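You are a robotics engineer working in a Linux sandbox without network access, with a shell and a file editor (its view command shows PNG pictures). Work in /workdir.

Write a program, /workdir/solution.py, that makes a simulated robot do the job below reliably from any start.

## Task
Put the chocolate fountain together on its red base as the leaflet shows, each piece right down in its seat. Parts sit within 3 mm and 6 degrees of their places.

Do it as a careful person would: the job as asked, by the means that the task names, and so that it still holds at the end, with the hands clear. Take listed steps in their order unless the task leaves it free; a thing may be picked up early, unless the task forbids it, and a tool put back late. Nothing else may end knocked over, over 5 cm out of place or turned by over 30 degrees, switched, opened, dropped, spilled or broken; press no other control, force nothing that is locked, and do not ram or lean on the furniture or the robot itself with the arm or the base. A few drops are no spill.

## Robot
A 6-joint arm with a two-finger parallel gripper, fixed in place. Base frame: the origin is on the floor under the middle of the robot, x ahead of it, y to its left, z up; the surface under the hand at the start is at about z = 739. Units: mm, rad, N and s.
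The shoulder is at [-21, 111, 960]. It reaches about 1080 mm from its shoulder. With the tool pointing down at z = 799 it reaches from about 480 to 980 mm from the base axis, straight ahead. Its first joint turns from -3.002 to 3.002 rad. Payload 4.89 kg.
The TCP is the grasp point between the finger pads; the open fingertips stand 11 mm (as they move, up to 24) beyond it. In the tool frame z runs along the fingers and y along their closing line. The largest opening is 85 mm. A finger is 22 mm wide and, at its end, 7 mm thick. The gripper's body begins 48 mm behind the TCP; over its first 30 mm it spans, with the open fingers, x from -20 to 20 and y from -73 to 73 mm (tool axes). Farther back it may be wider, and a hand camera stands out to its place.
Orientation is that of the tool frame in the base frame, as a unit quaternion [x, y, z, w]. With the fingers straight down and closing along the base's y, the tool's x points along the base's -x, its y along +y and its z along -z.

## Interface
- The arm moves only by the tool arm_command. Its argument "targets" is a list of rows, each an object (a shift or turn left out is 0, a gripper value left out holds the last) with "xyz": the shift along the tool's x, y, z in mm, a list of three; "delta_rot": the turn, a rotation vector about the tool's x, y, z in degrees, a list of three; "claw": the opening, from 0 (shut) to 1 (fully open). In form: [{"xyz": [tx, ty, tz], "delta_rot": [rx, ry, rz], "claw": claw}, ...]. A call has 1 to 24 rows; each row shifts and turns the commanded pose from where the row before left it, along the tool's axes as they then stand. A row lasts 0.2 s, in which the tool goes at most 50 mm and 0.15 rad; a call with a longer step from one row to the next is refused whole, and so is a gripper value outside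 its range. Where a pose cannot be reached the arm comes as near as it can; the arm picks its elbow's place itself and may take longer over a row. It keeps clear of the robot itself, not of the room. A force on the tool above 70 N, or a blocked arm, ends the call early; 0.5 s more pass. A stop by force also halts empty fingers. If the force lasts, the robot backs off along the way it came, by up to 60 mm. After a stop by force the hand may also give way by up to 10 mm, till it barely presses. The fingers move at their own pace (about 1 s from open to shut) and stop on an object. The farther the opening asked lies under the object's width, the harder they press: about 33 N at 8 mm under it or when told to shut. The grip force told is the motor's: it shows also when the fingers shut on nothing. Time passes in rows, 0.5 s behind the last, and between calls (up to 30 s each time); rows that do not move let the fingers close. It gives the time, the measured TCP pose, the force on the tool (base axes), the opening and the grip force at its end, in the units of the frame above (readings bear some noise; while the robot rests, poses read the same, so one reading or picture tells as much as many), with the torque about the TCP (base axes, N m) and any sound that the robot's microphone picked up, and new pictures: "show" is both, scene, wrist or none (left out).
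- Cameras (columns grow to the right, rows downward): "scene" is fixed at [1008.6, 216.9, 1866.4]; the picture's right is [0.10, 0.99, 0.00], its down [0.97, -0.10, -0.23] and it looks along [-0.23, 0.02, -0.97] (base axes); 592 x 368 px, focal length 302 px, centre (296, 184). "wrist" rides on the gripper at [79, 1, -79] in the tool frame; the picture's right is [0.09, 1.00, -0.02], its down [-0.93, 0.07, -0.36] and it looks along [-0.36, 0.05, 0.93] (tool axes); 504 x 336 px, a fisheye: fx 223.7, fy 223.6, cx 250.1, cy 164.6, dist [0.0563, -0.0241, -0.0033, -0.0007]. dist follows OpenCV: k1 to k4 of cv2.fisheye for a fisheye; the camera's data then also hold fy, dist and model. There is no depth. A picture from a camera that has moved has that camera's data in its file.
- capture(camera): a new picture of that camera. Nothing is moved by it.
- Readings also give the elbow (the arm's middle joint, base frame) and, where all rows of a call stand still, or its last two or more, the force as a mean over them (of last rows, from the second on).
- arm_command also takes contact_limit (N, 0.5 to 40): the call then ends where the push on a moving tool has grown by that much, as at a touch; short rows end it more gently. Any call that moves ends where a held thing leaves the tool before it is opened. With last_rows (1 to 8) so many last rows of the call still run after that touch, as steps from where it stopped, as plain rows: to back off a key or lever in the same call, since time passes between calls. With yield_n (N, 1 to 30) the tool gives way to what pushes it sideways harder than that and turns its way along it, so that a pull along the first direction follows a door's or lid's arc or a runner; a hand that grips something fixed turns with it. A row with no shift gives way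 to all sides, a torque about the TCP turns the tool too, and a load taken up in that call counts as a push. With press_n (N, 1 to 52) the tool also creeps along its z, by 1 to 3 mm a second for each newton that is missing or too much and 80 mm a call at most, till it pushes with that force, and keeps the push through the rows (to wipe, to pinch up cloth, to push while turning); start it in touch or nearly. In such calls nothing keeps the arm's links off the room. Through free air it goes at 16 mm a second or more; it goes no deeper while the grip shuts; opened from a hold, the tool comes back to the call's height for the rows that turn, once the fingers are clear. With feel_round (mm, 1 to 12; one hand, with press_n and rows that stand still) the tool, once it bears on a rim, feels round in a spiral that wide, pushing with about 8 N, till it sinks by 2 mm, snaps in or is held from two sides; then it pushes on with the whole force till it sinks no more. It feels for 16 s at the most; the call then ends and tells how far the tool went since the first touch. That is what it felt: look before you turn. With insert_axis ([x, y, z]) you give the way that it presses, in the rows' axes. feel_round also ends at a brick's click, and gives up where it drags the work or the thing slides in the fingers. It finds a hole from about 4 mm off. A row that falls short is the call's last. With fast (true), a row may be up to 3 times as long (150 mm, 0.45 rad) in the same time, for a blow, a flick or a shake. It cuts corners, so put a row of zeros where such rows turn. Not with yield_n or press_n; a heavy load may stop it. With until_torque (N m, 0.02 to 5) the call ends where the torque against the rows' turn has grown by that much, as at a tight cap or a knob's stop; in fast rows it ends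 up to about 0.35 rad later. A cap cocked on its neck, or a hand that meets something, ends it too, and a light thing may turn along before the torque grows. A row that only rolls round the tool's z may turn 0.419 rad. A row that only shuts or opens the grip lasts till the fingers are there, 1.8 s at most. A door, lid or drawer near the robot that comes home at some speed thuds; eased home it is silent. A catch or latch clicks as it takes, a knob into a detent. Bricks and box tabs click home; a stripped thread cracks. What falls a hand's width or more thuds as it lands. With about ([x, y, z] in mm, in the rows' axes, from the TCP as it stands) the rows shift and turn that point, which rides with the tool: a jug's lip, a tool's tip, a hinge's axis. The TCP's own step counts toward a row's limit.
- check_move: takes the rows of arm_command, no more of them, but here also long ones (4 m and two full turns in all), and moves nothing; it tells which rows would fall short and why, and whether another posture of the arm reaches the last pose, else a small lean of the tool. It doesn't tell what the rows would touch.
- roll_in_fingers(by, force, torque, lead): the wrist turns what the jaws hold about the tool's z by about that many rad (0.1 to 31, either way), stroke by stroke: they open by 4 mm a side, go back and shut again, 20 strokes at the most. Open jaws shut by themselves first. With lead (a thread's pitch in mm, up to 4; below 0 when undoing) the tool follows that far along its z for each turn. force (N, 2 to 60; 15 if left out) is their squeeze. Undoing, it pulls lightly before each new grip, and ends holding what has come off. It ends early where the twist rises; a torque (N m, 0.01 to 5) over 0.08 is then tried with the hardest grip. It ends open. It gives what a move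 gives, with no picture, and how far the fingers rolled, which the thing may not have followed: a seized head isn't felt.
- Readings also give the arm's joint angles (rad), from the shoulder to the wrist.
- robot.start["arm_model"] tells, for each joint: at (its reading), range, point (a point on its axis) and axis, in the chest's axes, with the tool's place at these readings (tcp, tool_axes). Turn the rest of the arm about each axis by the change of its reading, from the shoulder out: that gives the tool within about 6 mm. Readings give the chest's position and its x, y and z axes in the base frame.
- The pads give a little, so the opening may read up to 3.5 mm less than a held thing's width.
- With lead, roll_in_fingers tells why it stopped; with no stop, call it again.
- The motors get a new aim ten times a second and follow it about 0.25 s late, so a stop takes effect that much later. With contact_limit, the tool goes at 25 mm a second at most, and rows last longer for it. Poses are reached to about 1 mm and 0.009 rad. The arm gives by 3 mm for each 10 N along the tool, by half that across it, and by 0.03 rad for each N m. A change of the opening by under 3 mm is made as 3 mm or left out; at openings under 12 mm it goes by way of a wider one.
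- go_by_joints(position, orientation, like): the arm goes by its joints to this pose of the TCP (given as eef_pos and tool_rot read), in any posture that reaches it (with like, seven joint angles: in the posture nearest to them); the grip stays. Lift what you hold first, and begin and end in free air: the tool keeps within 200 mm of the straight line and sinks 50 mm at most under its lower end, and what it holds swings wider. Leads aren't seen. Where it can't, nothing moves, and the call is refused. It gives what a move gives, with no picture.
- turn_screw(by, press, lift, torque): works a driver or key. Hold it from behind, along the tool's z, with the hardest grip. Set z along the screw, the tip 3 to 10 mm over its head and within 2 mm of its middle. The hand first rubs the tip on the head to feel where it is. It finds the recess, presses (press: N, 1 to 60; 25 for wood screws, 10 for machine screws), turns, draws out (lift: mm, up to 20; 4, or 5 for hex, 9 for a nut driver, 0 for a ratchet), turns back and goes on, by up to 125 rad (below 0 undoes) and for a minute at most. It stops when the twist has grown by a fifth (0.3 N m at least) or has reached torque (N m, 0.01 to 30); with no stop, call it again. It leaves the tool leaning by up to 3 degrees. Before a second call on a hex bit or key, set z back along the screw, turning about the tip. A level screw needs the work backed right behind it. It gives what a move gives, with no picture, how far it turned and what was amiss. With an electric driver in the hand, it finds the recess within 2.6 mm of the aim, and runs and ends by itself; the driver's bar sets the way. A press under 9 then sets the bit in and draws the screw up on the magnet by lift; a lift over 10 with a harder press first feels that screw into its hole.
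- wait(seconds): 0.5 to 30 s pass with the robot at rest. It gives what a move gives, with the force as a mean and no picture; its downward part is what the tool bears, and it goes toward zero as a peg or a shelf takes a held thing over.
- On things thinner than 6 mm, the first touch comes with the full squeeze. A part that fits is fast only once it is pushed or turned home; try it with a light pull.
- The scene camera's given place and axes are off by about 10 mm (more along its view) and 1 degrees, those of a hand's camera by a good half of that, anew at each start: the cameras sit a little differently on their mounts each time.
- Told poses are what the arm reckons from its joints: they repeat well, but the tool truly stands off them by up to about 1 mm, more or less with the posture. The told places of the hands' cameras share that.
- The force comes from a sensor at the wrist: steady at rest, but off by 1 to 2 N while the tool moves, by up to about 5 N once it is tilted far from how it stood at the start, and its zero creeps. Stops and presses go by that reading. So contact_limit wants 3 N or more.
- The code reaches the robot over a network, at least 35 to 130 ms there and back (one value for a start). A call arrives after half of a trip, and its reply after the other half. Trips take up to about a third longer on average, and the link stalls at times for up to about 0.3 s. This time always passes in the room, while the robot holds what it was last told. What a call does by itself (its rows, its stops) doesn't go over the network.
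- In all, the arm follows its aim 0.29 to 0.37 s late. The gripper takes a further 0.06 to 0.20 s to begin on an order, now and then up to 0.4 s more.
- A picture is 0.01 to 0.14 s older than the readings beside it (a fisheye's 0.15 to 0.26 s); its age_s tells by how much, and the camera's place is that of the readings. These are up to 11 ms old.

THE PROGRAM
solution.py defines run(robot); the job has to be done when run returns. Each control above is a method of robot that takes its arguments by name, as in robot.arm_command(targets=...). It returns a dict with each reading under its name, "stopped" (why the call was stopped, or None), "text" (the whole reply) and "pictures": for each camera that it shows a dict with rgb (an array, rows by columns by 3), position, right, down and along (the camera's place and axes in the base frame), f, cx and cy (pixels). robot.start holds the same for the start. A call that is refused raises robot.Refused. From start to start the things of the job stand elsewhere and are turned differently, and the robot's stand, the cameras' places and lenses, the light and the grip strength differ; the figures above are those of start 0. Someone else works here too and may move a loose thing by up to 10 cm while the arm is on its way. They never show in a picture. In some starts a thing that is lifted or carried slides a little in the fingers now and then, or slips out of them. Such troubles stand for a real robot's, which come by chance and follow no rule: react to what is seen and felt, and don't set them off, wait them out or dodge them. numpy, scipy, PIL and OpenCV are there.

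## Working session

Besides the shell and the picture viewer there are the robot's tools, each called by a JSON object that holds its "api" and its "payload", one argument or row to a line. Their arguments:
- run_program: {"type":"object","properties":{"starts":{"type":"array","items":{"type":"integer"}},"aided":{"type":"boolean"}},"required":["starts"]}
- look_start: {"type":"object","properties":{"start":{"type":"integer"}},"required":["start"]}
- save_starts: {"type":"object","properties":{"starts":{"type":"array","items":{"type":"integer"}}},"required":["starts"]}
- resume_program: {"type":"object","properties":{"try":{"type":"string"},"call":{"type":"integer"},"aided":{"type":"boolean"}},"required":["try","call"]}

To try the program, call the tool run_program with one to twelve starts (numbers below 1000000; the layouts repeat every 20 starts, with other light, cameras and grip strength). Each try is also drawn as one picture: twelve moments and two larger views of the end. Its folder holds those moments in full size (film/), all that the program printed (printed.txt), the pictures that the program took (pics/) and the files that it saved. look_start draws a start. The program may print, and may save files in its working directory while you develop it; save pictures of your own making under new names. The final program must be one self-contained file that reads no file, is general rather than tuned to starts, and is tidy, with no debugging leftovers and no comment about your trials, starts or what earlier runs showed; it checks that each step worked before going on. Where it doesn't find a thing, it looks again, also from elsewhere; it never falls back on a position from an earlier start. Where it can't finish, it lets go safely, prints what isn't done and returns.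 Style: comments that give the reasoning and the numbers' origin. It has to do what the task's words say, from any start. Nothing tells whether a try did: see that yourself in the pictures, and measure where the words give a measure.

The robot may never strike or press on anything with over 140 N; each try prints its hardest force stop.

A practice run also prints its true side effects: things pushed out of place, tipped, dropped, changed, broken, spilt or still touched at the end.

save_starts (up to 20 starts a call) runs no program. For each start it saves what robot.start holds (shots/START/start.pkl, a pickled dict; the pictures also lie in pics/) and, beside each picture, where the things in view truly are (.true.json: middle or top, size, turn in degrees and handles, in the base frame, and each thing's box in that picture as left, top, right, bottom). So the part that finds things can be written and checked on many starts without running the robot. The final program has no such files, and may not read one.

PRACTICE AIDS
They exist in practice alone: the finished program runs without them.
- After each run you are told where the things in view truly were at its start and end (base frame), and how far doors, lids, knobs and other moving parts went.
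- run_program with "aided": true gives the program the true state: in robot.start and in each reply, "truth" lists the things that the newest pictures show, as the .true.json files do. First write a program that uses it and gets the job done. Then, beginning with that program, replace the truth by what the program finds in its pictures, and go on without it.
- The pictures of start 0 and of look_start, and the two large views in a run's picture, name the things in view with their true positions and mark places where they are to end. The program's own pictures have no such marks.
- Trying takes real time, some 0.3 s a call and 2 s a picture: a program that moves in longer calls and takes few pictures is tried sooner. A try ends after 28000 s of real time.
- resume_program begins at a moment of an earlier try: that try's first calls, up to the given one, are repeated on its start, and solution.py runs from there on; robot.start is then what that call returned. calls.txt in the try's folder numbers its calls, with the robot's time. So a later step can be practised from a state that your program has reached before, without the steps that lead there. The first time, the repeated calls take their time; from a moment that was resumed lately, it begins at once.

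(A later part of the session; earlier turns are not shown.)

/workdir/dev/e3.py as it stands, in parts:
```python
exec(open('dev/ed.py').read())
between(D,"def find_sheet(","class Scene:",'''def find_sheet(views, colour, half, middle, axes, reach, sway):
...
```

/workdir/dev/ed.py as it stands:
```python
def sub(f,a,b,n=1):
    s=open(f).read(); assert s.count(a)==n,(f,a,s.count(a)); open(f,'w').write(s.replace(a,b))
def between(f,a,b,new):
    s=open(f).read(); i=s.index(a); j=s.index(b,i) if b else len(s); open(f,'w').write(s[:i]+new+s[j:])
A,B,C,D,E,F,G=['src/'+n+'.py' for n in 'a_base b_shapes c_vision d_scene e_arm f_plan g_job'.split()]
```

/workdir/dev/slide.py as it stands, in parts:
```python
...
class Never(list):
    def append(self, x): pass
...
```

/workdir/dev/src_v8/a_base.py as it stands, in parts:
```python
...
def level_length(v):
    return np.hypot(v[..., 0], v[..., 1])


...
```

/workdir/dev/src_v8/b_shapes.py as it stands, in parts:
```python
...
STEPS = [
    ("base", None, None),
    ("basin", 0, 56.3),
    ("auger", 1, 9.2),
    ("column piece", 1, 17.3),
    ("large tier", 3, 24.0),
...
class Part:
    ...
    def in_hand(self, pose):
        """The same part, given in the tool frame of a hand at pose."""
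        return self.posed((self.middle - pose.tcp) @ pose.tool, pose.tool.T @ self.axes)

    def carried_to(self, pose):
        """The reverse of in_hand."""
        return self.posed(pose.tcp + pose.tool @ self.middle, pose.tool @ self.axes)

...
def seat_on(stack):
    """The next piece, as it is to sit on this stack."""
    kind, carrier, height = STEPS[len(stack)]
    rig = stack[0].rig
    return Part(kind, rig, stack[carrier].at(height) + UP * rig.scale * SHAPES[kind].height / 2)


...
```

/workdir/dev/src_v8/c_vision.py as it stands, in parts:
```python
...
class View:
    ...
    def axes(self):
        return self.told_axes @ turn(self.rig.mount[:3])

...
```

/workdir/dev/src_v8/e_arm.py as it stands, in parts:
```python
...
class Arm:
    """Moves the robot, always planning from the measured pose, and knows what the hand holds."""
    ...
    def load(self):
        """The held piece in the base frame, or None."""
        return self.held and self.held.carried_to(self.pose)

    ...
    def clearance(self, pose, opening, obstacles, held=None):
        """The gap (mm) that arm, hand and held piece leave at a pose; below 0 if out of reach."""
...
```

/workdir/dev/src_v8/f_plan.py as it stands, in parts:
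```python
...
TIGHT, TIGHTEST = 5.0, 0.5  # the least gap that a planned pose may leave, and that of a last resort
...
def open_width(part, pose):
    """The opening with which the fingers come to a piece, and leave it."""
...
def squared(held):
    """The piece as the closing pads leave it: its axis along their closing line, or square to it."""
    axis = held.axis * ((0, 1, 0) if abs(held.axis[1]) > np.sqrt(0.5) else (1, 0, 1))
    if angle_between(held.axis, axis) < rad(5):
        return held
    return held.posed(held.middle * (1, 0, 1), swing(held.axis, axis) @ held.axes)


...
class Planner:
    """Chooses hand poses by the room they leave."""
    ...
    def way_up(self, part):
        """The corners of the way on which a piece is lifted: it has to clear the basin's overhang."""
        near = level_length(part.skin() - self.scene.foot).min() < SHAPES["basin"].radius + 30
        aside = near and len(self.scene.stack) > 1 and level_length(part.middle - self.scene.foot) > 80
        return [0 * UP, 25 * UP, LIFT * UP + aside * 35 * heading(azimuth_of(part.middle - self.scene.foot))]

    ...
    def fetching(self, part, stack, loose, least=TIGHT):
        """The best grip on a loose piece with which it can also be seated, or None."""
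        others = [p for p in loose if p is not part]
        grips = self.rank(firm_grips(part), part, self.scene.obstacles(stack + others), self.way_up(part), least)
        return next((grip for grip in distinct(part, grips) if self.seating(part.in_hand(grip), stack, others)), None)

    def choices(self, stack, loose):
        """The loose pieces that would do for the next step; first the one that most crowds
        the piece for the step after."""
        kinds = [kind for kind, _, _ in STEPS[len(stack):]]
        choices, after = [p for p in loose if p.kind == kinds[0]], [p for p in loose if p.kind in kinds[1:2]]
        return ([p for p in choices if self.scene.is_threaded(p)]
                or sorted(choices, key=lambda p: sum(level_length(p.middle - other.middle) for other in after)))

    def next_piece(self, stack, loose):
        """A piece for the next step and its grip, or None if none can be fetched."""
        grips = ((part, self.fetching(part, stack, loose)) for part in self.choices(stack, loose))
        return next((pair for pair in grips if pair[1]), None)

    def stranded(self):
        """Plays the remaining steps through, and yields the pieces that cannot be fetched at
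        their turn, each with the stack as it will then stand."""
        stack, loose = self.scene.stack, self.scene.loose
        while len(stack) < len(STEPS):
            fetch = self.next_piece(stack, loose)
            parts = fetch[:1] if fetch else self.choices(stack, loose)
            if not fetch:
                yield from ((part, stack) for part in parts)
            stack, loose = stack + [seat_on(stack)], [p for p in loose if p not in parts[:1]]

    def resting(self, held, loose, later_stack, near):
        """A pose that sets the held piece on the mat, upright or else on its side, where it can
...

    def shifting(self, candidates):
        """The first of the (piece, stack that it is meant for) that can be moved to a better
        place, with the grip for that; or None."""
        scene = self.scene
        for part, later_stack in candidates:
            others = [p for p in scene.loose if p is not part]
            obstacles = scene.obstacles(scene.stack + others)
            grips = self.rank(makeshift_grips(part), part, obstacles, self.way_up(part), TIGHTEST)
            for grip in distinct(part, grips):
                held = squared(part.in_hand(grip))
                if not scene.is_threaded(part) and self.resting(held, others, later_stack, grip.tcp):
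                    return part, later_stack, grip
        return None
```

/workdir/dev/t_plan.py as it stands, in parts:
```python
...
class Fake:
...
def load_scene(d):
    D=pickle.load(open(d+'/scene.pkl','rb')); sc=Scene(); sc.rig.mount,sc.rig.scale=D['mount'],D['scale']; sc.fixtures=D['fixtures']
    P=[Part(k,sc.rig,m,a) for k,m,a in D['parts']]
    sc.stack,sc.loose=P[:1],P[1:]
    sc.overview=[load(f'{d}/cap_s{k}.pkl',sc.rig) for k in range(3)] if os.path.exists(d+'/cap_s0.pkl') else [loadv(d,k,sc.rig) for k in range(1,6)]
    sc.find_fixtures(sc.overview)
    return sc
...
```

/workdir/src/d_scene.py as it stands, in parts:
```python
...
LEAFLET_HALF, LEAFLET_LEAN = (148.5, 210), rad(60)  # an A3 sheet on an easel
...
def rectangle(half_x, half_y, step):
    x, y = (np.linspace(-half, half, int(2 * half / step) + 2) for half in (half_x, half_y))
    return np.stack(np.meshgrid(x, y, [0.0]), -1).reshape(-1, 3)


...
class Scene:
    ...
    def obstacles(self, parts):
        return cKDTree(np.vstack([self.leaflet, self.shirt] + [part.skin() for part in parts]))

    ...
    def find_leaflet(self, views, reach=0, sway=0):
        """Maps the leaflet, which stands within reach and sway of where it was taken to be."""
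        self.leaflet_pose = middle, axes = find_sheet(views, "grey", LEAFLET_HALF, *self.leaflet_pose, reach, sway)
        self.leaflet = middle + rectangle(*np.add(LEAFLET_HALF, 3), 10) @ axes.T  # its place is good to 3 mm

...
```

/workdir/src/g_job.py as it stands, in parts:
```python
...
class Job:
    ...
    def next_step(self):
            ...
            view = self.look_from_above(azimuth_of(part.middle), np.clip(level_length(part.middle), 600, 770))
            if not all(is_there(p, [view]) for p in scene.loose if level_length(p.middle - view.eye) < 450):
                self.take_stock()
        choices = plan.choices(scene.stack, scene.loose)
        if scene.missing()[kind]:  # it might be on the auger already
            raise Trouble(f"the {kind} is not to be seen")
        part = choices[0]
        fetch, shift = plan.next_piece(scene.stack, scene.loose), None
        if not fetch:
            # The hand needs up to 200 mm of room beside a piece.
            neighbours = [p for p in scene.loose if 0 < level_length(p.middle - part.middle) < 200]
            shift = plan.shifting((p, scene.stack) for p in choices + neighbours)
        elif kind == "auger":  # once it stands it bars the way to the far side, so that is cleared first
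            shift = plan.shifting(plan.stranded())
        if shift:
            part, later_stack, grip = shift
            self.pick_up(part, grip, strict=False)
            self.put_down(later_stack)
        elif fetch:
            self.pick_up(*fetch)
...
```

{"api": "run_program", "payload": {
  "starts": [37757,19397],
  "aided": true
}}

```text
start 37757: the program ran to its end; ended at 522 s after 342 calls; force stops 0; side effects: none; picture: runs/033_start37757/film.png
truly, at the start (base frame, mm): fountain motor base middle [815.0, 235.0, 799.0], turned -49.0 degrees; fountain basin middle [744.0, -73.0, 776.0], turned -23.0 degrees; fountain auger middle [650.0, 218.0, 843.0], turned 132.0 degrees; column piece middle [812.0, 86.0, 778.0], turned 175.0 degrees; large fountain tier middle [629.0, 553.0, 775.0], turned 117.0 degrees; column piece middle [763.0, 570.0, 778.0], turned 77.0 degrees; medium fountain tier middle [866.0, 663.0, 770.0], turned 87.0 degrees; column piece middle [903.0, -49.0, 778.0], turned -146.0 degrees; small fountain tier middle [656.0, 74.0, 775.0], turned -145.0 degrees; fountain crown middle [962.0, -200.0, 761.0], turned 70.0 degrees; chocolate fountain leaflet middle [435.0, 542.0, 878.0], turned 98.0 degrees; teal t-shirt middle [495.0, -4.0, 778.0], its own corners (two of the hem, then the upper outer ends) [[468.0, 4.0, 778.0], [494.0, -38.0, 746.0], [513.0, 60.0, 746.0], [556.0, -110.0, 746.0]], the middle of its top edge [546.0, -20.0, 746.0], 18% lying open; teal parts board middle [746.0, 213.0, 758.0], turned 96.0 degrees
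truly, at the end (base frame, mm): fountain motor base middle [815.0, 235.0, 799.0], turned -49.0 degrees; fountain basin middle [816.0, 235.0, 835.0], turned 14.0 degrees; fountain auger middle [815.0, 235.0, 912.0], turned 143.0 degrees; large fountain tier middle [815.0, 234.0, 878.0], turned 31.0 degrees; medium fountain tier middle [815.0, 234.0, 931.0], turned 90.0 degrees; column piece middle [903.0, -49.0, 778.0], turned -146.0 degrees; small fountain tier middle [656.0, 74.0, 775.0], turned -145.0 degrees; fountain crown middle [962.0, -200.0, 761.0], turned 70.0 degrees; teal parts board middle [746.0, 213.0, 758.0], turned 96.0 degrees; teal t-shirt middle [495.0, -4.0, 778.0], its own corners (two of the hem, then the upper outer ends) [[468.0, 4.0, 778.0], [494.0, -38.0, 746.0], [513.0, 60.0, 746.0], [556.0, -110.0, 746.0]], the middle of its top edge [546.0, -20.0, 746.0], 18% lying open
harness done

start 19397: the program ran to its end; ended at 801 s after 547 calls; force stops 0; side effects: none; picture: runs/033_start19397/film.png
truly, at the start (base frame, mm): fountain motor base middle [815.0, 235.0, 799.0], turned -49.0 degrees; fountain basin middle [744.0, -73.0, 776.0], turned -23.0 degrees; fountain auger middle [650.0, 218.0, 843.0], turned 132.0 degrees; column piece middle [812.0, 86.0, 778.0], turned 175.0 degrees; large fountain tier middle [629.0, 553.0, 775.0], turned 117.0 degrees; column piece middle [763.0, 570.0, 778.0], turned 77.0 degrees; medium fountain tier middle [867.0, 662.0, 770.0], turned 87.0 degrees; column piece middle [903.0, -49.0, 778.0], turned -146.0 degrees; small fountain tier middle [656.0, 73.0, 775.0], turned -145.0 degrees; fountain crown middle [962.0, -200.0, 761.0], turned 70.0 degrees; chocolate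 fountain leaflet middle [435.0, 542.0, 878.0], turned 98.0 degrees; teal t-shirt middle [495.0, -4.0, 778.0], its own corners (two of the hem, then the upper outer ends) [[468.0, 4.0, 778.0], [494.0, -38.0, 746.0], [513.0, 60.0, 746.0], [556.0, -110.0, 746.0]], the middle of its top edge [546.0, -21.0, 746.0], 18% lying open; teal parts board middle [746.0, 213.0, 758.0], turned 96.0 degrees
truly, at the end (base frame, mm): fountain motor base middle [815.0, 235.0, 799.0], turned -49.0 degrees; fountain basin middle [816.0, 235.0, 835.0], turned 9.0 degrees; fountain auger middle [815.0, 235.0, 912.0], turned 143.0 degrees; large fountain tier middle [815.0, 235.0, 878.0], turned 29.0 degrees; medium fountain tier middle [815.0, 235.0, 931.0], turned -46.0 degrees; column piece middle [903.0, -49.0, 778.0], turned -146.0 degrees; small fountain tier middle [656.0, 73.0, 775.0], turned -145.0 degrees; fountain crown middle [962.0, -200.0, 761.0], turned 70.0 degrees; teal parts board middle [746.0, 213.0, 758.0], turned 96.0 degrees; teal t-shirt middle [495.0, -4.0, 778.0], its own corners (two of the hem, then the upper outer ends) [[468.0, 4.0, 778.0], [494.0, -38.0, 746.0], [513.0, 60.0, 746.0], [556.0, -110.0, 746.0]], the middle of its top edge [546.0, -21.0, 746.0], 18% lying open
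Trouble: the medium tier slipped out of the fingers.
Trouble: the medium tier slipped out of the fingers.
Trouble: the medium tier slipped out of the fingers.
Trouble: the medium tier slipped out of the fingers.
Trouble: the medium tier does not lie as it was seen before.
harness done
```

```bash
cd /workdir; for d in runs/033*; do echo $d; grep -n -E "LEAF|pick <medium|SLIP|TROUBLE|put down|released <medium" $d/log.txt | cut -c1-260 | head -40; done
```

```text
runs/033_start19397
134:[78] pick <medium tier foot [864.1 663.9 749. ] tilt 7.7@40> <tcp [853.7 655.3 795.6] lean 48 az 40> gap 1.41
135:[78] LEAF <tcp [ 610.2  469.1 1089. ] lean 14 az 37> -> <tcp [852.1 656.2 864. ] lean 48 az 40> [([435.0, 542.0, 878.0], 98.0, 0)] [ 48.42  40.94  59.7  151.18 133.07 237.37] elbow [403.9, 212.0, 1090.8]
137:[79] LEAF <tcp [853.  656.1 864.7] lean 48 az 39> -> <tcp [852.7 653.2 823.1] lean 48 az 40> [([435.0, 542.0, 878.0], 98.0, 0)] [ 27.86  19.76  51.9  128.46 110.3  214.64] elbow [410.9, 213.0, 1068.9]
139:[80] LEAF <tcp [852.7 653.2 823.2] lean 48 az 40> -> <tcp [852.6 653.4 800.4] lean 49 az 39> [([435.0, 542.0, 878.0], 98.0, 0)] [ 14.08   4.96  46.87 115.98  97.8  202.13] elbow [413.9, 215.1, 1052.9]
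142:[82] LEAF <tcp [853.1 653.3 798.1] lean 48 az 39> -> <tcp [852.7 653.7 824.4] lean 49 az 40> [([444.0, 547.0, 878.0], 100.0, 0)] [ 16.07   7.2   47.89 118.74 100.61 204.97] elbow [411.1, 212.8, 1069.8]
143:[82] LEAF <tcp [852.7 653.7 824.4] lean 49 az 40> -> <tcp [852.3 653.8 870.8] lean 49 az 40> [([444.0, 547.0, 878.0], 100.0, 0)] [ 30.54  22.55  52.6  131.05 112.99 217.15] elbow [404.0, 208.9, 1097.0]
145:[83] put down <tcp [704.3 472.1 801.2] lean 56 az -60> <medium tier foot [714.6 455.9 756.7] tilt 0.0@-62>
146:[83]   SLIP at <tcp [803.5 593.4 871. ] lean 40 az -0> 0.00 stopped in row 17: the held thing left the tool; the commanded pose is now the measured one
147:[83] TROUBLE the medium tier slipped out of the fingers
148:[83] LEAF <tcp [803.5 593.4 871. ] lean 40 az -0> -> <tcp [774.8 589.3 904.9] lean 40 az -0> [([444.0, 547.0, 878.0], 100.0, 0)] [138.54 124.48  64.55 104.95  86.62 192.49] elbow [342.1, 210.9, 1199.0]
158:[92] pick <medium tier foot [811.8 608.  755.2] tilt 0.9@90> <tcp [804.4 605.4 802.7] lean 42 az 24> gap 37.69
159:[92] LEAF <tcp [ 616.7  461.4 1089.3] lean 14 az 37> -> <tcp [804.1 603.8 872.9] lean 42 az 24> [([444.0, 547.0, 878.0], 100.0, 0)] [143.53 133.38  63.65 104.21  85.59 193.25] elbow [368.0, 206.0, 1168.0]
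161:[93] LEAF <tcp [804.5 604.1 872.8] lean 42 az 24> -> <tcp [804.4 605.1 829.4] lean 41 az 24> [([444.0, 547.0, 878.0], 100.0, 0)] [119.85 109.32  47.91  83.06  64.52 172.27] elbow [379.0, 211.9, 1145.0]
163:[94] LEAF <tcp [804.4 605.1 829.4] lean 41 az 24> -> <tcp [804.4 604.  803.9] lean 41 az 24> [([444.0, 547.0, 878.0], 100.0, 0)] [105.3   94.14  39.67  69.75  51.24 158.89] elbow [383.9, 215.0, 1131.0]
166:[96]   SLIP at <tcp [804.2 604.4 829.3] lean 42 az 24> 21.10 stopped in row 6: the held thing left the tool; the commanded pose is now the measured one
167:[96] TROUBLE the medium tier slipped out of the fingers
168:[96] LEAF <tcp [804.2 604.4 829.5] lean 42 az 24> -> <tcp [776.7 592.3 862.7] lean 42 az 24> [([444.0, 547.0, 878.0], 100.0, 0)] [125.06 114.59  48.66  73.94  55.49 162.93] elbow [356.9, 201.1, 1188.1]
178:[105] pick <medium tier foot [811.3 607.1 755.4] tilt 0.9@78> <tcp [807.5 602.4 803.7] lean 33 az 54> gap 50.91
179:[105] LEAF <tcp [ 617.1  461.5 1089.2] lean 14 az 37> -> <tcp [806.9 601.5 872.4] lean 33 az 54> [([444.0, 547.0, 878.0], 100.0, 0)] [132.54 130.09 110.24 166.31 147.   256.05] elbow [385.8, 175.8, 1168.9]
181:[106] LEAF <tcp [807.  601.5 872.5] lean 33 az 54> -> <tcp [806.6 602.2 830.1] lean 34 az 54> [([444.0, 547.0, 878.0], 100.0, 0)] [111.41 109.02  96.06 143.27 123.88 233.31] elbow [395.1, 180.1, 1150.0]
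183:[107] LEAF <tcp [806.6 602.2 829.9] lean 34 az 54> -> <tcp [806.5 601.4 805.2] lean 34 az 54> [([444.0, 547.0, 878.0], 100.0, 0)] [ 97.79  95.38  88.93 130.81 111.43 220.9 ] elbow [400.0, 181.9, 1137.9]
186:[109] LEAF <tcp [806.5 601.4 805.4] lean 34 az 54> -> <tcp [806.8 600.5 830.1] lean 34 az 54> [([444.0, 547.0, 878.0], 100.0, 0)] [100.98  98.59  90.54 133.64 114.28 223.44] elbow [394.9, 179.0, 1150.9]
187:[109]   SLIP at <tcp [806.7 601.8 874.6] lean 34 az 54> 3.30 stopped in row 10: the held thing left the tool; the commanded pose is now the measured one
188:[109] TROUBLE the medium tier slipped out of the fingers
189:[109] LEAF <tcp [806.7 601.8 874.6] lean 34 az 54> -> <tcp [792.1 581.3 912. ] lean 34 az 54> [([444.0, 547.0, 878.0], 100.0, 0)] [139.22 136.94 114.15 165.8  146.47 255.86] elbow [366.0, 159.0, 1208.0]
199:[118] pick <medium tier foot [809.5 609.4 754.2] tilt 0.6@80> <tcp [809.1 604.6 802.8] lean 25 az 84> gap 36.67
200:[118] LEAF <tcp [ 615.1  462.4 1089.8] lean 14 az 37> -> <tcp [808.4 605.  872.6] lean 25 az 84> [([444.0, 547.0, 878.0], 100.0, 0)] [ 70.39  68.41 112.13 237.25 218.74 278.16] elbow [415.0, 178.1, 1112.0]
202:[119] LEAF <tcp [808.4 605.  872.5] lean 25 az 84> -> <tcp [808.9 602.1 830.1] lean 26 az 84> [([444.0, 547.0, 878.0], 100.0, 0)] [ 62.37  60.34 105.67 213.96 195.33 275.67] elbow [417.9, 177.0, 1105.0]
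204:[120] LEAF <tcp [808.9 602.  830.4] lean 26 az 84> -> <tcp [808.1 602.1 805.4] lean 26 az 84> [([444.0, 547.0, 878.0], 100.0, 0)] [ 52.31  50.28  99.54 201.76 183.17 263.39] elbow [420.9, 177.9, 1096.1]
207:[122] LEAF <tcp [808.2 602.1 805.5] lean 26 az 84> -> <tcp [808.2 602.1 830.3] lean 26 az 84> [([444.0, 547.0, 878.0], 100.0, 0)] [ 55.01  52.96 101.13 203.62 184.93 265.47] elbow [418.1, 177.0, 1106.1]
208:[122] LEAF <tcp [808.2 602.1 830.3] lean 26 az 84> -> <tcp [808.3 602.3 876.2] lean 26 az 84> [([444.0, 547.0, 878.0], 100.0, 0)] [ 64.67  62.63 107.04 215.78 197.1  277.64] elbow [413.0, 175.0, 1120.0]
210:[123] LEAF <tcp [808.3 602.3 875.9] lean 26 az 84> -> <tcp [808.5 453.9 875.3] lean 26 az 16> [([444.0, 547.0, 878.0], 100.0, 0)] [ 85.45  83.4  120.61 142.68 123.14 233.98] elbow [356.0, 136.1, 1233.2]
211:[123]   SLIP at <tcp [808.9 454.  923.3] lean 26 az 16> 0.00 stopped in row 4: the held thing left the tool; the commanded pose is now the measured one
212:[123] TROUBLE the medium tier slipped out of the fingers
213:[123] LEAF <tcp [808.9 454.  923.3] lean 26 az 16> -> <tcp [789.2 448.7 964.2] lean 26 az 16> [([444.0, 547.0, 878.0], 100.0, 0)] [227.32 229.59 169.99 166.99 147.44 258.47] elbow [318.0, 120.8, 1274.9]
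223:[132] pick <medium tier foot [802.3 447.1 755.9] tilt 0.5@53> <tcp [795.6 451.3 803.4] lean 42 az -29> gap 45.86
224:[132] LEAF <tcp [ 672.8  375.2 1088.8] lean 14 az 29> -> <tcp [794.9 451.1 872.6] lean 42 az -29> [([444.0, 547.0, 878.0], 100.0, 0)] [182.33 174.17  77.68  99.54  80.84 191.34] elbow [352.1, 192.0, 1202.0]
226:[133] LEAF <tcp [794.8 451.  872.7] lean 42 az -29> -> <tcp [796.7 451.8 828.9] lean 42 az -29> [([444.0, 547.0, 878.0], 100.0, 0)] [158.51 149.93  59.8   77.61  58.85 169.48] elbow [365.1, 199.0, 1180.0]
228:[134] TROUBLE the medium tier does not lie as it was seen before
229:[134] LEAF <tcp [796.6 451.8 828.9] lean 42 az -29> -> <tcp [770.1 466.1 861.8] lean 42 az -29> [([444.0, 547.0, 878.0], 100.0, 0)] [161.36 152.3   59.18  75.4   57.1  165.88] elbow [343.9, 199.0, 1206.1]
runs/033_start37757
133:[78] pick <medium tier foot [864.9 664.3 751.3] tilt 7.7@42> <tcp [854.3 655.8 798. ] lean 48 az 40> gap 2.79
134:[78] LEAF <tcp [ 610.5  469.  1089.4] lean 14 az 38> -> <tcp [853.5 655.3 868.1] lean 48 az 39> [([435.0, 542.0, 878.0], 98.0, 0)] [ 48.87  41.56  60.02 151.34 133.18 237.52] elbow [404.1, 210.9, 1091.9]
136:[79] LEAF <tcp [853.7 655.2 867.8] lean 48 az 39> -> <tcp [855.1 654.5 824. ] lean 48 az 39> [([435.0, 542.0, 878.0], 98.0, 0)] [ 27.08  19.23  52.36 128.97 110.78 215.17] elbow [412.0, 213.9, 1066.0]
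138:[80] LEAF <tcp [855.1 654.5 824.3] lean 48 az 39> -> <tcp [852.8 653.2 799.6] lean 49 az 40> [([437.0, 542.0, 878.0], 98.0, 0)] [ 14.04   5.33  47.62 114.79  96.67 200.69] elbow [415.0, 213.9, 1053.1]
141:[82] LEAF <tcp [853.3 653.6 798.8] lean 49 az 40> -> <tcp [852.9 652.8 824.8] lean 49 az 40> [([439.0, 544.0, 878.0], 99.0, 0)] [ 15.75   7.56  49.45 116.8   98.71 202.73] elbow [410.9, 212.1, 1069.9]
142:[82] LEAF <tcp [852.9 652.8 824.8] lean 49 az 40> -> <tcp [852.8 653.  869.3] lean 50 az 40> [([439.0, 544.0, 878.0], 99.0, 0)] [ 31.07  23.83  54.82 129.75 111.74 215.77] elbow [405.0, 208.0, 1096.0]
144:[83] put down <tcp [748.8 443.7 814.4] lean 44 az 60> <medium tier foot [753.4 453.5 768.3] tilt 12.0@61>
145:[83] LEAF <tcp [852.9 653.  869.1] lean 50 az 40> -> <tcp [748.8 444.5 884.4] lean 44 az 60> [([439.0, 544.0, 878.0], 99.0, 0)] [ 68.03  63.52  74.12 102.91  84.65 187.98] elbow [341.0, 79.8, 1269.1]
147:[84] LEAF <tcp [749.  444.6 884.4] lean 44 az 60> -> <tcp [748.8 443.6 830. ] lean 44 az 60> [([439.0, 544.0, 878.0], 99.0, 0)] [197.59 198.38 182.86  82.42  67.4  160.55] elbow [365.7, 87.1, 1242.0]
149:[84] LEAF <tcp [748.8 443.6 830. ] lean 44 az 60> -> <tcp [748.4 442.8 814.2] lean 44 az 60> [([439.0, 544.0, 878.0], 99.0, 0)] [176.13 172.98 176.74  67.02  53.26 142.29] elbow [374.1, 89.0, 1232.0]
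150:[86]   released <medium tier foot [753.2 452.4 768.1] tilt 11.8@62> -> 0.15 <medium tier foot [753.8 453.7 772.1] tilt 10.2@70>
151:[87] pick <medium tier foot [753.2 452.4 768.1] tilt 11.8@62> <tcp [751.  456.9 816. ] lean 32 az 33> gap 35.53
152:[87] LEAF <tcp [ 659.3  397.1 1088.9] lean 14 az 31> -> <tcp [751.1 455.8 885.4] lean 32 az 33> [([439.0, 544.0, 878.0], 99.0, 0)] [238.85 247.25 133.03  89.95  70.5  186.39] elbow [321.1, 126.2, 1271.0]
154:[88] LEAF <tcp [751.1 455.7 885.9] lean 32 az 33> -> <tcp [749.7 457.5 834.6] lean 34 az 32> [([439.0, 544.0, 878.0], 99.0, 0)] [211.4  215.38 118.27  57.55  38.17 153.72] elbow [343.1, 131.7, 1247.9]
156:[89] LEAF <tcp [749.7 457.5 834.7] lean 34 az 32> -> <tcp [749.9 453.  805.7] lean 36 az 32> [([439.0, 544.0, 878.0], 99.0, 0)] [192.94 194.51 114.61  37.5   18.14 133.27] elbow [356.9, 133.9, 1233.0]
159:[91] LEAF <tcp [749.9 452.7 805.8] lean 36 az 32> -> <tcp [749.8 452.5 830.3] lean 36 az 32> [([439.0, 544.0, 878.0], 99.0, 0)] [195.9  197.78 115.17  38.48  19.04 133.97] elbow [346.2, 129.1, 1247.2]
160:[91] LEAF <tcp [749.8 452.5 830.3] lean 36 az 32> -> <tcp [750.5 453.5 875.1] lean 36 az 32> [([439.0, 544.0, 878.0], 99.0, 0)] [210.87 214.86 121.47  50.33  30.99 145.87] elbow [327.1, 121.0, 1268.0]
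162:[92] LEAF <tcp [750.4 453.5 874.9] lean 36 az 32> -> <tcp [752.2 448.2 875.7] lean 35 az 16> [([439.0, 544.0, 878.0], 99.0, 0)] [232.69 239.14 111.37  66.12  46.99 160.12] elbow [323.9, 135.9, 1264.1]
176:[100]   released <medium tier foot [814.7 235.6 913.7] tilt 0.4@177> -> 0.68 <medium tier foot [814.5 235.6 913.6] tilt 0.2@-111>
```

```bash
cd /workdir && cat > /tmp/e2.py <<'EOF'
exec(open('dev/ed.py').read())
sub(D,'''rectangle(*np.add(LEAFLET_HALF, 3), 10) @ axes.T  # its place is good to 3 mm''','''rectangle(*LEAFLET_HALF, 10) @ axes.T''')
EOF
python3 /tmp/e2.py; nproc; ls -d runs/03[0-3]* | xargs -P 2 -n 13 python3 dev/t_plan.py 2>&1 | sed -e 's/ low[0-9]*//g; s/ n[0-9]//g' | cut -c1-420
```

```text
2
08 7 bas r655 25 c30>12 | SHIFT <column piece foot [878.1 480.6 750.5] tilt 90.7@0> <tcp [892.7 480.7 765.6] lean 35 az 0> c26 <column piece foot [586.3 292.4 763.6] tilt 90.0@-120> | aug r577 42 c40>60 | col r637 42 c24>9 | lar r753 42 c46>13 | col r693 42 c21>13 | med r838 42 c33>13 | col r858 42 c39>13 | sma r591 42 c41>13 | cro r778 42 c43>21
29 5 bas r679 25 c59>11 | aug r575 42 c48>60 | col r912 42 c40>12 | lar r740 42 c36>13 | col r705 42 c41>13 | med r902 42 c56>13 | col r832 42 c30>13 | sma r593 42 c60>13 | cro r850 42 c60>20
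50 5 bas r694 25 c36>12 | aug r575 42 c33>60 | col r835 42 c33>12 | lar r707 42 c56>13 | col r796 42 c28>12 | med r826 42 c29>13 | col r871 42 c29>12 | sma r669 42 c34>13 | cro r874 42 c56>20
71 7 bas r789 25 c42>12 | SHIFT <column piece foot [1021.1  311.1  737.3] tilt 4.8@49> <tcp [1007.6  303.7  784.1] lean 37 az 33> c13 <column piece foot [888.7 276.1 751.1] tilt 0.0@-103> | aug r682 42 c46>60 | col r931 42 c28>12 | lar r795 42 c37>13 | col r880 34 c7>8 | med r980 42 c33>13 | col r928 42 c35>12 | sma r715 42 c34>13 | cro r1006 42 c45>20
13 5 bas r690 25 c36>11 | aug r579 42 c31>60 | col r904 42 c36>11 | lar r781 42 c48>13 | col r723 42 c31>12 | med r794 42 c52>13 | col r835 42 c23>12 | sma r595 42 c34>13 | cro r859 42 c59>19
34 5 bas r641 25 c48>11 | aug r531 13 c25>60 | col r807 42 c34>12 | lar r678 42 c60>13 | col r700 42 c41>12 | med r857 42 c37>13 | col r787 42 c30>12 | sma r545 42 c60>13 | cro r855 42 c40>20
57 6 bas r748 25 c36>12 | SHIFT <medium tier foot [864.8 661.7 751.1] tilt 6.2@-11> <tcp [853.1 653.1 799.4] lean 37 az 24> c1 <medium tier foot [795.4 456.9 757.7] tilt 0.0@-121> | aug r686 42 c60>60 | col r954 42 c29>12 | lar r839 42 c58>13 | col r817 42 c51>12 | med r917 42 c31>13 | col r905 42 c29>12 | sma r661 42 c24>13 | cro r983 42 c60>20
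82 4 bas r764 25 c33>11 | aug r649 42 c56>60 | col r1061 42 c13>12 | lar r751 42 c54>13 | col r772 42 c30>12 | med r928 42 c31>13 | col r917 42 c29>12 | sma r647 42 c36>13 | cro r898 42 c37>20
11 6 bas r790 25 c44>12 | SHIFT <column piece foot [1021.3  309.9  738.5] tilt 4.8@61> <tcp [1007.2  302.9  785.1] lean 38 az 33> c13 <column piece foot [929.  275.7 752. ] tilt 0.0@180> | aug r683 42 c47>60 | col r969 42 c29>12 | lar r796 42 c37>13 | col r881 34 c6>8 | med r980 42 c33>13 | col r929 42 c33>12 | sma r715 42 c35>13 | cro r1006 42 c45>20
32 4 bas r632 25 c31>11 | aug r609 42 c49>60 | col r1039 42 c7>11 | lar r764 42 c60>13 | col r735 34 c26>8 | med r926 42 c42>13 | col r760 42 c45>12 | sma r651 42 c37>13 | cro r855 42 c60>20
97 5 bas r747 25 c38>12 | aug r686 42 c60>60 | col r952 42 c32>12 | lar r837 42 c57>13 | col r816 42 c51>12 | SHIFT <medium tier foot [864.1 663.9 749. ] tilt 7.7@40> <tcp [853.7 655.3 795.6] lean 48 az 40> c5 <medium tier foot [754.6 455.9 756.7] tilt 0.0@-96> | med r882 42 c31>13 | col r904 42 c30>12 | sma r660 42 c24>13 | cro r982 42 c60>20
57 4 bas r748 25 c36>12 | aug r686 42 c60>60 | col r954 42 c38>12 | lar r839 42 c58>13 | col r818 42 c51>12 | SHIFT <medium tier foot [864.9 664.3 751.3] tilt 7.7@42> <tcp [855.  656.4 799.1] lean 42 az 40> c6 <medium tier foot [755.3 456.9 757.7] tilt 0.0@104> | med r883 42 c31>13 | col r905 42 c35>12 | sma r661 42 c26>13 | cro r983 42 c60>20
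55 5 bas r788 25 c35>12 | aug r670 42 c41>60 | col r907 42 c36>12 | lar r754 42 c46>13 | col r830 34 c27>9 | med r935 42 c46>13 | col r896 42 c33>13 | sma r668 42 c44>13 | cro r951 42 c60>21
76 4 bas r701 25 c35>11 | aug r537 42 c34>60 | col r920 42 c54>12 | lar r743 42 c37>13 | col r718 34 c29>9 | med r902 42 c39>13 | col r776 42 c45>12 | sma r617 42 c34>13 | cro r866 42 c60>19
97 5 bas r747 25 c38>12 | aug r686 42 c60>60 | col r952 42 c32>12 | lar r837 42 c58>13 | col r816 42 c51>12 | SHIFT <medium tier foot [863.8 663.4 749.7] tilt 7.6@39> <tcp [854.1 655.2 797.4] lean 42 az 40> c6 <medium tier foot [754.7 456.  756.8] tilt 0.0@-63> | med r882 42 c31>13 | col r904 42 c35>12 | sma r660 42 c24>13 | cro r983 42 c60>20
18 5 bas r633 25 c60>12 | aug r604 42 c46>60 | col r985 42 c29>12 | lar r788 42 c55>13 | col r759 42 c31>13 | med r880 42 c45>13 | col r790 42 c60>13 | sma r588 42 c60>13 | cro r874 42 c60>20
39 5 bas r659 25 c33>11 | aug r579 42 c60>60 | col r989 42 c60>12 | lar r670 42 c39>13 | col r743 42 c58>12 | med r838 42 c39>13 | col r884 42 c32>12 | sma r582 42 c34>13 | cro r871 42 c34>19
40 5 bas r692 25 c34>11 | aug r627 42 c46>60 | col r988 42 c42>12 | lar r738 42 c32>13 | col r737 42 c32>12 | med r994 42 c19>13 | col r829 42 c44>12 | sma r665 42 c35>13 | cro r824 42 c55>20
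61 4 bas r695 25 c37>12 | aug r593 42 c60>60 | col r994 42 c29>12 | lar r732 42 c42>13 | col r729 34 c34>8 | med r893 42 c19>13 | col r800 42 c38>12 | sma r588 42 c34>13 | cro r845 42 c37>20
82 4 bas r763 25 c40>11 | aug r649 42 c56>60 | col r1060 42 c18>12 | lar r751 42 c55>13 | col r772 42 c49>12 | med r928 42 c31>13 | col r916 42 c29>12 | sma r648 42 c30>13 | cro r897 42 c35>19
03 4 bas r750 25 c30>11 | aug r658 42 c38>60 | col r939 42 c36>12 | lar r792 42 c54>13 | col r802 42 c33>12 | med r933 42 c44>13 | col r949 42 c32>12 | sma r664 42 c33>13 | cro r970 42 c60>19
24 6 bas r683 25 c30>11 | SHIFT <column piece foot [861.6 263.5 759.5] tilt 91.3@72> <tcp [869.5 287.  771. ] lean 1 az 72> c58 <column piece foot [749.2 174.9 770.2] tilt 90.0@-0> | aug r541 42 c33>60 | col r789 62 c41>8 | lar r638 42 c60>13 | col r722 42 c41>12 | med r843 42 c35>13 | col r827 42 c32>12 | sma r580 42 c21>13 | cro r905 42 c60>20
45 5 bas r776 25 c36>12 | aug r624 42 c29>53 | col r895 42 c20>12 | lar r782 42 c60>13 | col r800 42 c27>12 | med r954 42 c46>13 | col r915 42 c35>12 | sma r692 42 c35>13 | cro r967 42 c58>20
66 4 bas r716 25 c30>11 | aug r620 42 c52>60 | col r972 42 c38>12 | lar r733 42 c35>13 | col r772 42 c40>12 | med r918 42 c37>13 | col r943 42 c38>12 | sma r631 42 c29>13 | cro r876 42 c29>19
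87 4 bas r676 25 c36>12 | aug r555 42 c51>60 | col r941 42 c36>12 | lar r665 42 c52>13 | col r785 42 c42>12 | med r879 42 c32>13 | col r846 42 c32>12 | sma r581 42 c29>13 | cro r883 42 c60>20
```

```bash
cd /workdir && cat > /tmp/e3.py <<'EOF'
exec(open('dev/ed.py').read())
sub(F,'''        """Plays the remaining steps through, and yields the pieces that cannot be fetched at
        their turn, each with the stack as it will then stand."""''','''        """Plays the remaining steps through, and yields the pieces near the fountain that cannot
        be fetched at their turn, each with the stack as it will then stand."""''')
sub(F,'''            if not fetch:
                yield from ((part, stack) for part in parts)''','''            if not fetch:  # the links stand out 230 mm from the hand's line, and the basin 95 from its axis
                yield from ((part, stack) for part in parts if level_length(part.middle - self.scene.foot) < 350)''')
EOF
python3 /tmp/e3.py; cat > /tmp/t_gap.py <<'EOF'
import sys; dirs=sys.argv[1:]; sys.argv=['']
exec(open('dev/t_plan.py').read())
QUIET=True
for d in dirs:
    sc=load_scene(d); arm=Arm(Fake(pickle.load(open(d+'/start.pkl','rb'))),sc); pl=Planner(arm,sc); out=[]
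    ob=cKDTree(sc.leaflet)
    while len(sc.stack)<10:
        kind=STEPS[len(sc.stack)][0]
        f=pl.next_piece(sc.stack,sc.loose); sh=pl.shifting((p,sc.stack) for p in pl.choices(sc.stack,sc.loose)) if not f else pl.shifting(pl.stranded()) if kind=='auger' else None
        if sh:
            p,ls,g=sh; sc.loose.remove(p); q=pl.resting(squared(p.in_hand(g)),sc.loose,ls,g.tcp); sc.loose.append(squared(p.in_hand(g)).carried_to(q)); out.append(f"SHIFT{p.kind[:3]} {arm.clearance(g,56,ob):.0f}"); continue
        part,g=f; sc.loose.remove(part); out.append(f"{kind[:3]} {arm.clearance(g,56,ob):.0f}/{arm.clearance(g,open_width(part,g),sc.obstacles(sc.parts)):.0f}"); sc.stack.append(seat_on(sc.stack))
    print(int(d.split('start')[1])%20,' | '.join(out))
EOF
ls -d runs/03[0-3]* | xargs -P 2 -n 13 python3 /tmp/t_gap.py | sort -n
```

```text
0 bas 60/34 | aug 46/46 | col 60/42 | lar 32/32 | col 60/32 | med 19/19 | col 60/44 | sma 35/35 | cro 60/55
1 bas 60/37 | aug 60/60 | col 38/29 | lar 53/42 | col 60/34 | med 60/19 | col 60/38 | sma 60/34 | cro 60/37
2 bas 60/33 | aug 56/56 | col 13/13 | lar 54/54 | col 60/30 | med 46/31 | col 60/29 | sma 60/36 | cro 60/37
2 bas 60/40 | aug 56/56 | col 18/18 | lar 55/55 | col 60/49 | med 45/31 | col 60/29 | sma 60/30 | cro 60/35
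3 bas 60/30 | aug 53/38 | col 60/36 | lar 54/54 | col 60/33 | med 60/44 | col 60/32 | sma 60/33 | cro 60/60
4 bas 60/30 | aug 60/33 | col 60/41 | lar 60/60 | col 60/32 | med 60/35 | SHIFTcol 58 | col 47/47 | sma 60/21 | cro 60/60
5 bas 60/36 | aug 38/29 | col 29/20 | lar 60/60 | col 60/27 | med 58/46 | col 60/35 | sma 60/35 | cro 60/58
6 bas 60/30 | aug 52/52 | col 58/38 | lar 35/35 | col 60/40 | med 60/37 | col 60/38 | sma 41/29 | cro 60/29
7 bas 60/36 | aug 51/51 | col 60/36 | lar 52/52 | col 60/42 | med 60/32 | col 60/32 | sma 60/29 | cro 60/60
8 bas 60/30 | aug 43/40 | col 60/21 | lar 46/46 | col 60/39 | med 36/33 | SHIFTcol 26 | col 40/22 | sma 47/41 | cro 60/43
9 bas 60/59 | aug 60/48 | col 60/40 | lar 36/36 | col 60/41 | med 60/56 | col 60/30 | sma 60/60 | cro 60/60
10 bas 60/36 | aug 60/33 | col 60/33 | lar 56/56 | col 60/28 | med 29/29 | col 60/29 | sma 60/34 | cro 60/56
11 bas 60/42 | aug 46/46 | col 60/8 | lar 37/37 | col 60/51 | med 41/33 | SHIFTcol 13 | col 41/41 | sma 60/34 | cro 60/45
11 bas 60/44 | aug 47/47 | col 60/7 | lar 37/37 | col 60/49 | med 41/33 | SHIFTcol 13 | col 41/41 | sma 60/35 | cro 60/45
12 bas 60/31 | aug 60/49 | col 7/7 | lar 60/60 | col 60/26 | med 60/42 | col 60/45 | sma 60/37 | cro 60/60
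13 bas 60/36 | aug 31/31 | col 60/36 | lar 48/48 | col 60/31 | med 52/52 | col 60/23 | sma 60/34 | cro 60/59
14 bas 60/48 | aug 42/25 | col 34/34 | lar 60/60 | col 59/41 | med 60/37 | col 46/30 | sma 60/60 | cro 40/40
15 bas 60/35 | aug 58/41 | col 36/36 | lar 46/46 | col 60/27 | med 60/46 | col 60/33 | sma 60/44 | cro 60/60
16 bas 60/35 | aug 60/34 | col 60/54 | lar 37/37 | col 60/29 | med 60/39 | col 60/45 | sma 60/34 | cro 60/60
17 bas 60/36 | aug 60/60 | col 52/38 | lar 58/58 | col 60/51 | SHIFTmed 6 | med 30/30 | col 60/29 | sma 60/24 | cro 60/60
17 bas 60/36 | aug 60/60 | col 55/38 | lar 58/58 | col 60/51 | SHIFTmed 6 | med 31/31 | col 60/35 | sma 60/26 | cro 60/60
17 bas 60/38 | aug 60/60 | col 39/32 | lar 57/57 | col 60/51 | SHIFTmed 5 | med 31/31 | col 60/30 | sma 60/24 | cro 60/60
17 bas 60/38 | aug 60/60 | col 40/32 | lar 58/58 | col 60/51 | SHIFTmed 6 | med 31/31 | col 60/35 | sma 60/24 | cro 60/60
18 bas 60/60 | aug 55/46 | col 60/29 | lar 55/55 | col 60/31 | med 60/45 | col 60/60 | sma 60/60 | cro 60/60
19 bas 60/33 | aug 60/60 | col 60/60 | lar 39/39 | col 60/58 | med 60/39 | col 60/32 | sma 60/34 | cro 60/34
```

```bash
cd /workdir && diff -r src dev/src_v8 | grep -c '^[<>]'; grep -h -E "pick <column|put down" runs/032_start40832/log.txt | cut -c1-200; for d in runs/030_start24482 runs/031_start26524 runs/031_start30608 runs/032_start33671 runs/032_start40832; do grep -m1 "<base" $d/log.txt; done; python3 dev/t_plan.py runs/031_start26524 runs/031_start30608 runs/032_start33671 | sed -e 's/ low[0-9]*//g; s/ n[0-9]//g' | cut -c1-420
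```

```text
42
[36] pick <column piece foot [688.6 257.7 759.3] tilt 1.0@144> <tcp [695.4 255.  798.2] lean 41 az -203> gap 21.74
[64] pick <column piece foot [634.9 824.5 757.3] tilt 3.2@-105> <tcp [629.1 818.1 796.4] lean 37 az 40> gap 18.14
[92] pick <column piece foot [749.3 126.6 759.1] tilt 3.0@-52> <tcp [746.  118.4 797.6] lean 43 az 55> gap 43.03
[103] pick <column piece foot [708.4 208.6 760.7] tilt 1.5@-67> <tcp [702.9 210.7 800.3] lean 33 az -27> gap 29.83
[11]   <base foot [804.4  47.7 759.8] tilt 0.1@-122> 0.88
[11]   <base foot [ 669.6 -125.1  752.2] tilt 0.2@-41> 0.89
[11]   <base foot [715.5 133.7 744.5] tilt 0.3@-3> 0.84
[11]   <base foot [868.7 -63.9 751.1] tilt 0.4@-3> 0.85
[11]   <base foot [636.3 428.1 759.9] tilt 0.1@-63> 0.81
24 6 bas r683 25 c30>11 | aug r541 42 c33>60 | col r722 42 c41>12 | lar r638 42 c60>13 | col r827 42 c32>12 | med r843 42 c35>13 | SHIFT <column piece foot [861.6 263.5 759.5] tilt 91.3@72> <tcp [869.5 287.  771. ] lean 1 az 72> c58 <column piece foot [749.2 174.9 770.2] tilt 90.0@-0> | col r789 62 c47>8 | sma r580 42 c21>13 | cro r905 42 c60>20
08 6 bas r655 25 c30>12 | aug r577 42 c40>60 | col r693 42 c21>12 | lar r753 42 c46>13 | col r858 42 c39>13 | med r838 42 c33>13 | SHIFT <column piece foot [878.1 480.6 750.5] tilt 90.7@0> <tcp [892.7 480.7 765.6] lean 35 az 0> c26 <column piece foot [716.8 444.5 763.6] tilt 90.0@-30> | col r854 62 c22>8 | sma r591 42 c41>13 | cro r778 42 c43>21
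71 6 bas r789 25 c42>12 | aug r682 42 c46>60 | col r928 42 c8>12 | lar r795 42 c37>13 | col r880 42 c51>12 | med r980 42 c33>13 | SHIFT <column piece foot [1021.1  311.1  737.3] tilt 4.8@49> <tcp [1007.6  303.7  784.1] lean 37 az 33> c13 <column piece foot [888.7 236.1 751.1] tilt 0.0@-158> | col r919 42 c41>12 | sma r715 42 c34>13 | cro r1006 42 c45>20
```

```bash
cd /workdir && cp dev/src_v8/f_plan.py src/f_plan.py && cat > /tmp/e4.py <<'EOF'
exec(open('dev/ed.py').read())
sub(D,'''rectangle(*LEAFLET_HALF, 10) @ axes.T''','''rectangle(*np.add(LEAFLET_HALF, 2), 10) @ axes.T  # its place is good to 2 mm''')
sub(F,'''    def shifting(self, candidates):''','''    def shifting(self, candidates, least=TIGHT):''')
sub(F,'''self.way_up(part), TIGHTEST)''','''self.way_up(part), least)''')
sub(G,'''plan.shifting((p, scene.stack) for p in choices + neighbours)''','''plan.shifting([(p, scene.stack) for p in choices + neighbours], TIGHTEST)''')
EOF
python3 /tmp/e4.py && sed -i 's/pl.shifting((p,sc.stack) for p in pl.choices(sc.stack,sc.loose))/pl.shifting([(p,sc.stack) for p in pl.choices(sc.stack,sc.loose)],TIGHTEST)/' /tmp/t_gap.py dev/t_plan.py && diff -r src dev/src_v8; dev/build.sh dev; ls -d runs/03[0-3]* | xargs -P 2 -n 13 python3 /tmp/t_gap.py | sort -n
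```

```text
diff -r src/d_scene.py dev/src_v8/d_scene.py
50,51c50,51
<     It is sought from coarse to fine: first by the length of border that has the colour just
<     inside and not just outside, and last by the edges, as like-coloured things may adjoin it.
---
>     It is sought from coarse to fine, by the length of border that has the colour just inside
>     and not just outside.
56,68c56
< 
<     def by_colour(view, points, axes, step):
<         inner, outer = (points + k * step * outward @ axes.T for k in (-1, 1))
<         return view.shows(inner) & view.has(colour, inner) & view.shows(outer) & ~view.has(colour, outer)
< 
<     def by_edges(view, points, axes, step):
<         pixels = view.project(points)
<         along = unit(view.project(points + step * np.cross(outward, UP) @ axes.T) - pixels)
<         return view.shows(points) * view.agreement(pixels, along[..., ::-1] * (1, -1))
< 
<     for votes, step, reach, sway in ((by_colour, 25, reach, sway), (by_colour, 12, 24, sway / 4),
<                                      (by_colour, 5, 10, sway / 12), (by_edges, 3, (21, 48), rad(2)),
<                                      (by_edges, 1, 3, rad(0.6))):
---
>     for step, reach, sway in ((25, reach, sway), (12, 24, sway / 4), (5, 10, sway / 12), (2.5, 7.5, sway / 24)):
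72c60,62
<             length = sum(votes(view, places + border @ turned.T, turned, step) for view in views).sum(1)
---
>             inner, outer = (places + (border + k * step * outward) @ turned.T for k in (-1, 1))
>             length = sum(view.shows(inner) & view.has(colour, inner) & view.shows(outer) & ~view.has(colour, outer)
>                          for view in views).sum(1)
87d76
<         self.leaflet_pose = None
130,136c119,121
<         self.leaflet_pose = guess, axes @ turn((0, LEAFLET_LEAN, 0))
<         self.find_leaflet(views, (200, 500), rad(12))
< 
<     def find_leaflet(self, views, reach=0, sway=0):
<         """Maps the leaflet, which stands within reach and sway of where it was taken to be."""
<         self.leaflet_pose = middle, axes = find_sheet(views, "grey", LEAFLET_HALF, *self.leaflet_pose, reach, sway)
<         self.leaflet = middle + rectangle(*np.add(LEAFLET_HALF, 2), 10) @ axes.T  # its place is good to 2 mm
---
>         leant = axes @ turn((0, LEAFLET_LEAN, 0))
>         middle, axes = find_sheet(views, "grey", LEAFLET_HALF, guess, leant, (200, 500), rad(12))
>         self.leaflet = middle + rectangle(*np.add(LEAFLET_HALF, 3), 10) @ axes.T  # its place is good to 3 mm
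diff -r src/f_plan.py dev/src_v8/f_plan.py
201c201
<     def shifting(self, candidates, least=TIGHT):
---
>     def shifting(self, candidates):
208c208
<             grips = self.rank(makeshift_grips(part), part, obstacles, self.way_up(part), least)
---
>             grips = self.rank(makeshift_grips(part), part, obstacles, self.way_up(part), TIGHTEST)
diff -r src/g_job.py dev/src_v8/g_job.py
97d96
<         scene.find_leaflet(views)
309c308
<             shift = plan.shifting([(p, scene.stack) for p in choices + neighbours], TIGHTEST)
---
>             shift = plan.shifting((p, scene.stack) for p in choices + neighbours)
1642 solution.py
0 bas 60/34 | aug 43/43 | col 60/42 | lar 32/32 | col 60/32 | med 17/17 | col 60/44 | sma 34/34 | cro 60/55
1 bas 60/37 | aug 60/60 | col 37/29 | lar 53/42 | col 60/34 | med 60/19 | col 60/38 | sma 60/34 | cro 60/37
2 bas 60/33 | aug 54/54 | col 11/11 | lar 54/54 | col 60/30 | med 46/31 | col 60/29 | sma 60/36 | cro 60/37
2 bas 60/40 | aug 54/54 | col 16/16 | lar 55/55 | col 60/49 | med 45/31 | col 60/29 | sma 60/30 | cro 60/35
3 bas 60/30 | aug 50/38 | col 60/36 | lar 54/54 | col 60/33 | med 60/44 | col 60/32 | sma 60/33 | cro 60/60
4 bas 60/30 | SHIFTcol 56 | aug 60/33 | col 45/41 | lar 60/60 | col 60/41 | med 60/35 | col 60/32 | sma 60/21 | cro 60/60
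5 bas 60/36 | aug 36/29 | col 29/20 | lar 60/60 | col 60/27 | med 57/46 | col 60/35 | sma 60/35 | cro 60/58
6 bas 60/30 | aug 50/50 | col 57/38 | lar 34/34 | col 60/40 | med 60/37 | col 60/38 | sma 39/29 | cro 60/29
7 bas 60/36 | aug 49/49 | col 60/36 | lar 52/52 | col 60/42 | med 60/32 | col 60/32 | sma 60/29 | cro 60/60
8 bas 60/30 | SHIFTcol 24 | aug 41/40 | col 22/22 | lar 46/46 | col 60/21 | med 35/33 | col 60/39 | sma 45/41 | cro 60/43
9 bas 60/59 | aug 60/48 | col 60/40 | lar 36/36 | col 60/41 | med 60/56 | col 60/30 | sma 60/60 | cro 60/60
10 bas 60/36 | aug 60/33 | col 60/33 | lar 55/55 | col 60/28 | med 29/29 | col 60/29 | sma 60/34 | cro 60/56
11 bas 60/42 | SHIFTcol 12 | aug 44/44 | col 60/28 | lar 37/37 | col 60/7 | med 40/33 | col 60/35 | sma 60/34 | cro 60/45
11 bas 60/44 | SHIFTcol 12 | aug 44/44 | col 54/29 | lar 37/37 | col 60/6 | med 41/33 | col 60/33 | sma 60/35 | cro 60/45
12 bas 60/31 | aug 60/49 | col 20/6 | lar 60/60 | col 60/26 | med 60/42 | col 60/45 | sma 60/37 | cro 60/60
13 bas 60/36 | aug 29/29 | col 60/36 | lar 48/48 | col 60/31 | med 29/29 | col 60/23 | sma 60/34 | cro 60/59
14 bas 60/48 | aug 41/25 | col 34/34 | lar 60/60 | col 57/41 | med 60/37 | col 44/30 | sma 60/60 | cro 37/37
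15 bas 60/35 | aug 56/41 | col 35/35 | lar 47/47 | col 60/27 | med 60/46 | col 60/33 | sma 60/44 | cro 60/60
16 bas 60/35 | aug 60/34 | col 60/54 | lar 37/37 | col 60/29 | med 60/39 | col 60/45 | sma 60/34 | cro 60/60
17 bas 60/36 | aug 60/60 | col 52/38 | lar 58/58 | col 60/51 | SHIFTmed 8 | med 29/29 | col 60/29 | sma 60/24 | cro 60/60
17 bas 60/36 | aug 60/60 | col 55/38 | lar 58/58 | col 60/51 | SHIFTmed 3 | med 37/37 | col 60/35 | sma 60/26 | cro 60/60
17 bas 60/38 | aug 60/60 | col 39/32 | lar 57/57 | col 60/51 | SHIFTmed 3 | med 42/42 | col 60/30 | sma 60/24 | cro 60/60
17 bas 60/38 | aug 60/60 | col 40/32 | lar 58/58 | col 60/51 | SHIFTmed 4 | med 30/30 | col 60/35 | sma 60/24 | cro 60/60
18 bas 60/60 | aug 53/46 | col 60/29 | lar 55/55 | col 60/31 | med 60/45 | col 60/60 | sma 60/60 | cro 60/60
19 bas 60/33 | aug 60/60 | col 60/60 | lar 36/36 | col 60/58 | med 60/39 | col 60/32 | sma 60/34 | cro 60/34
```

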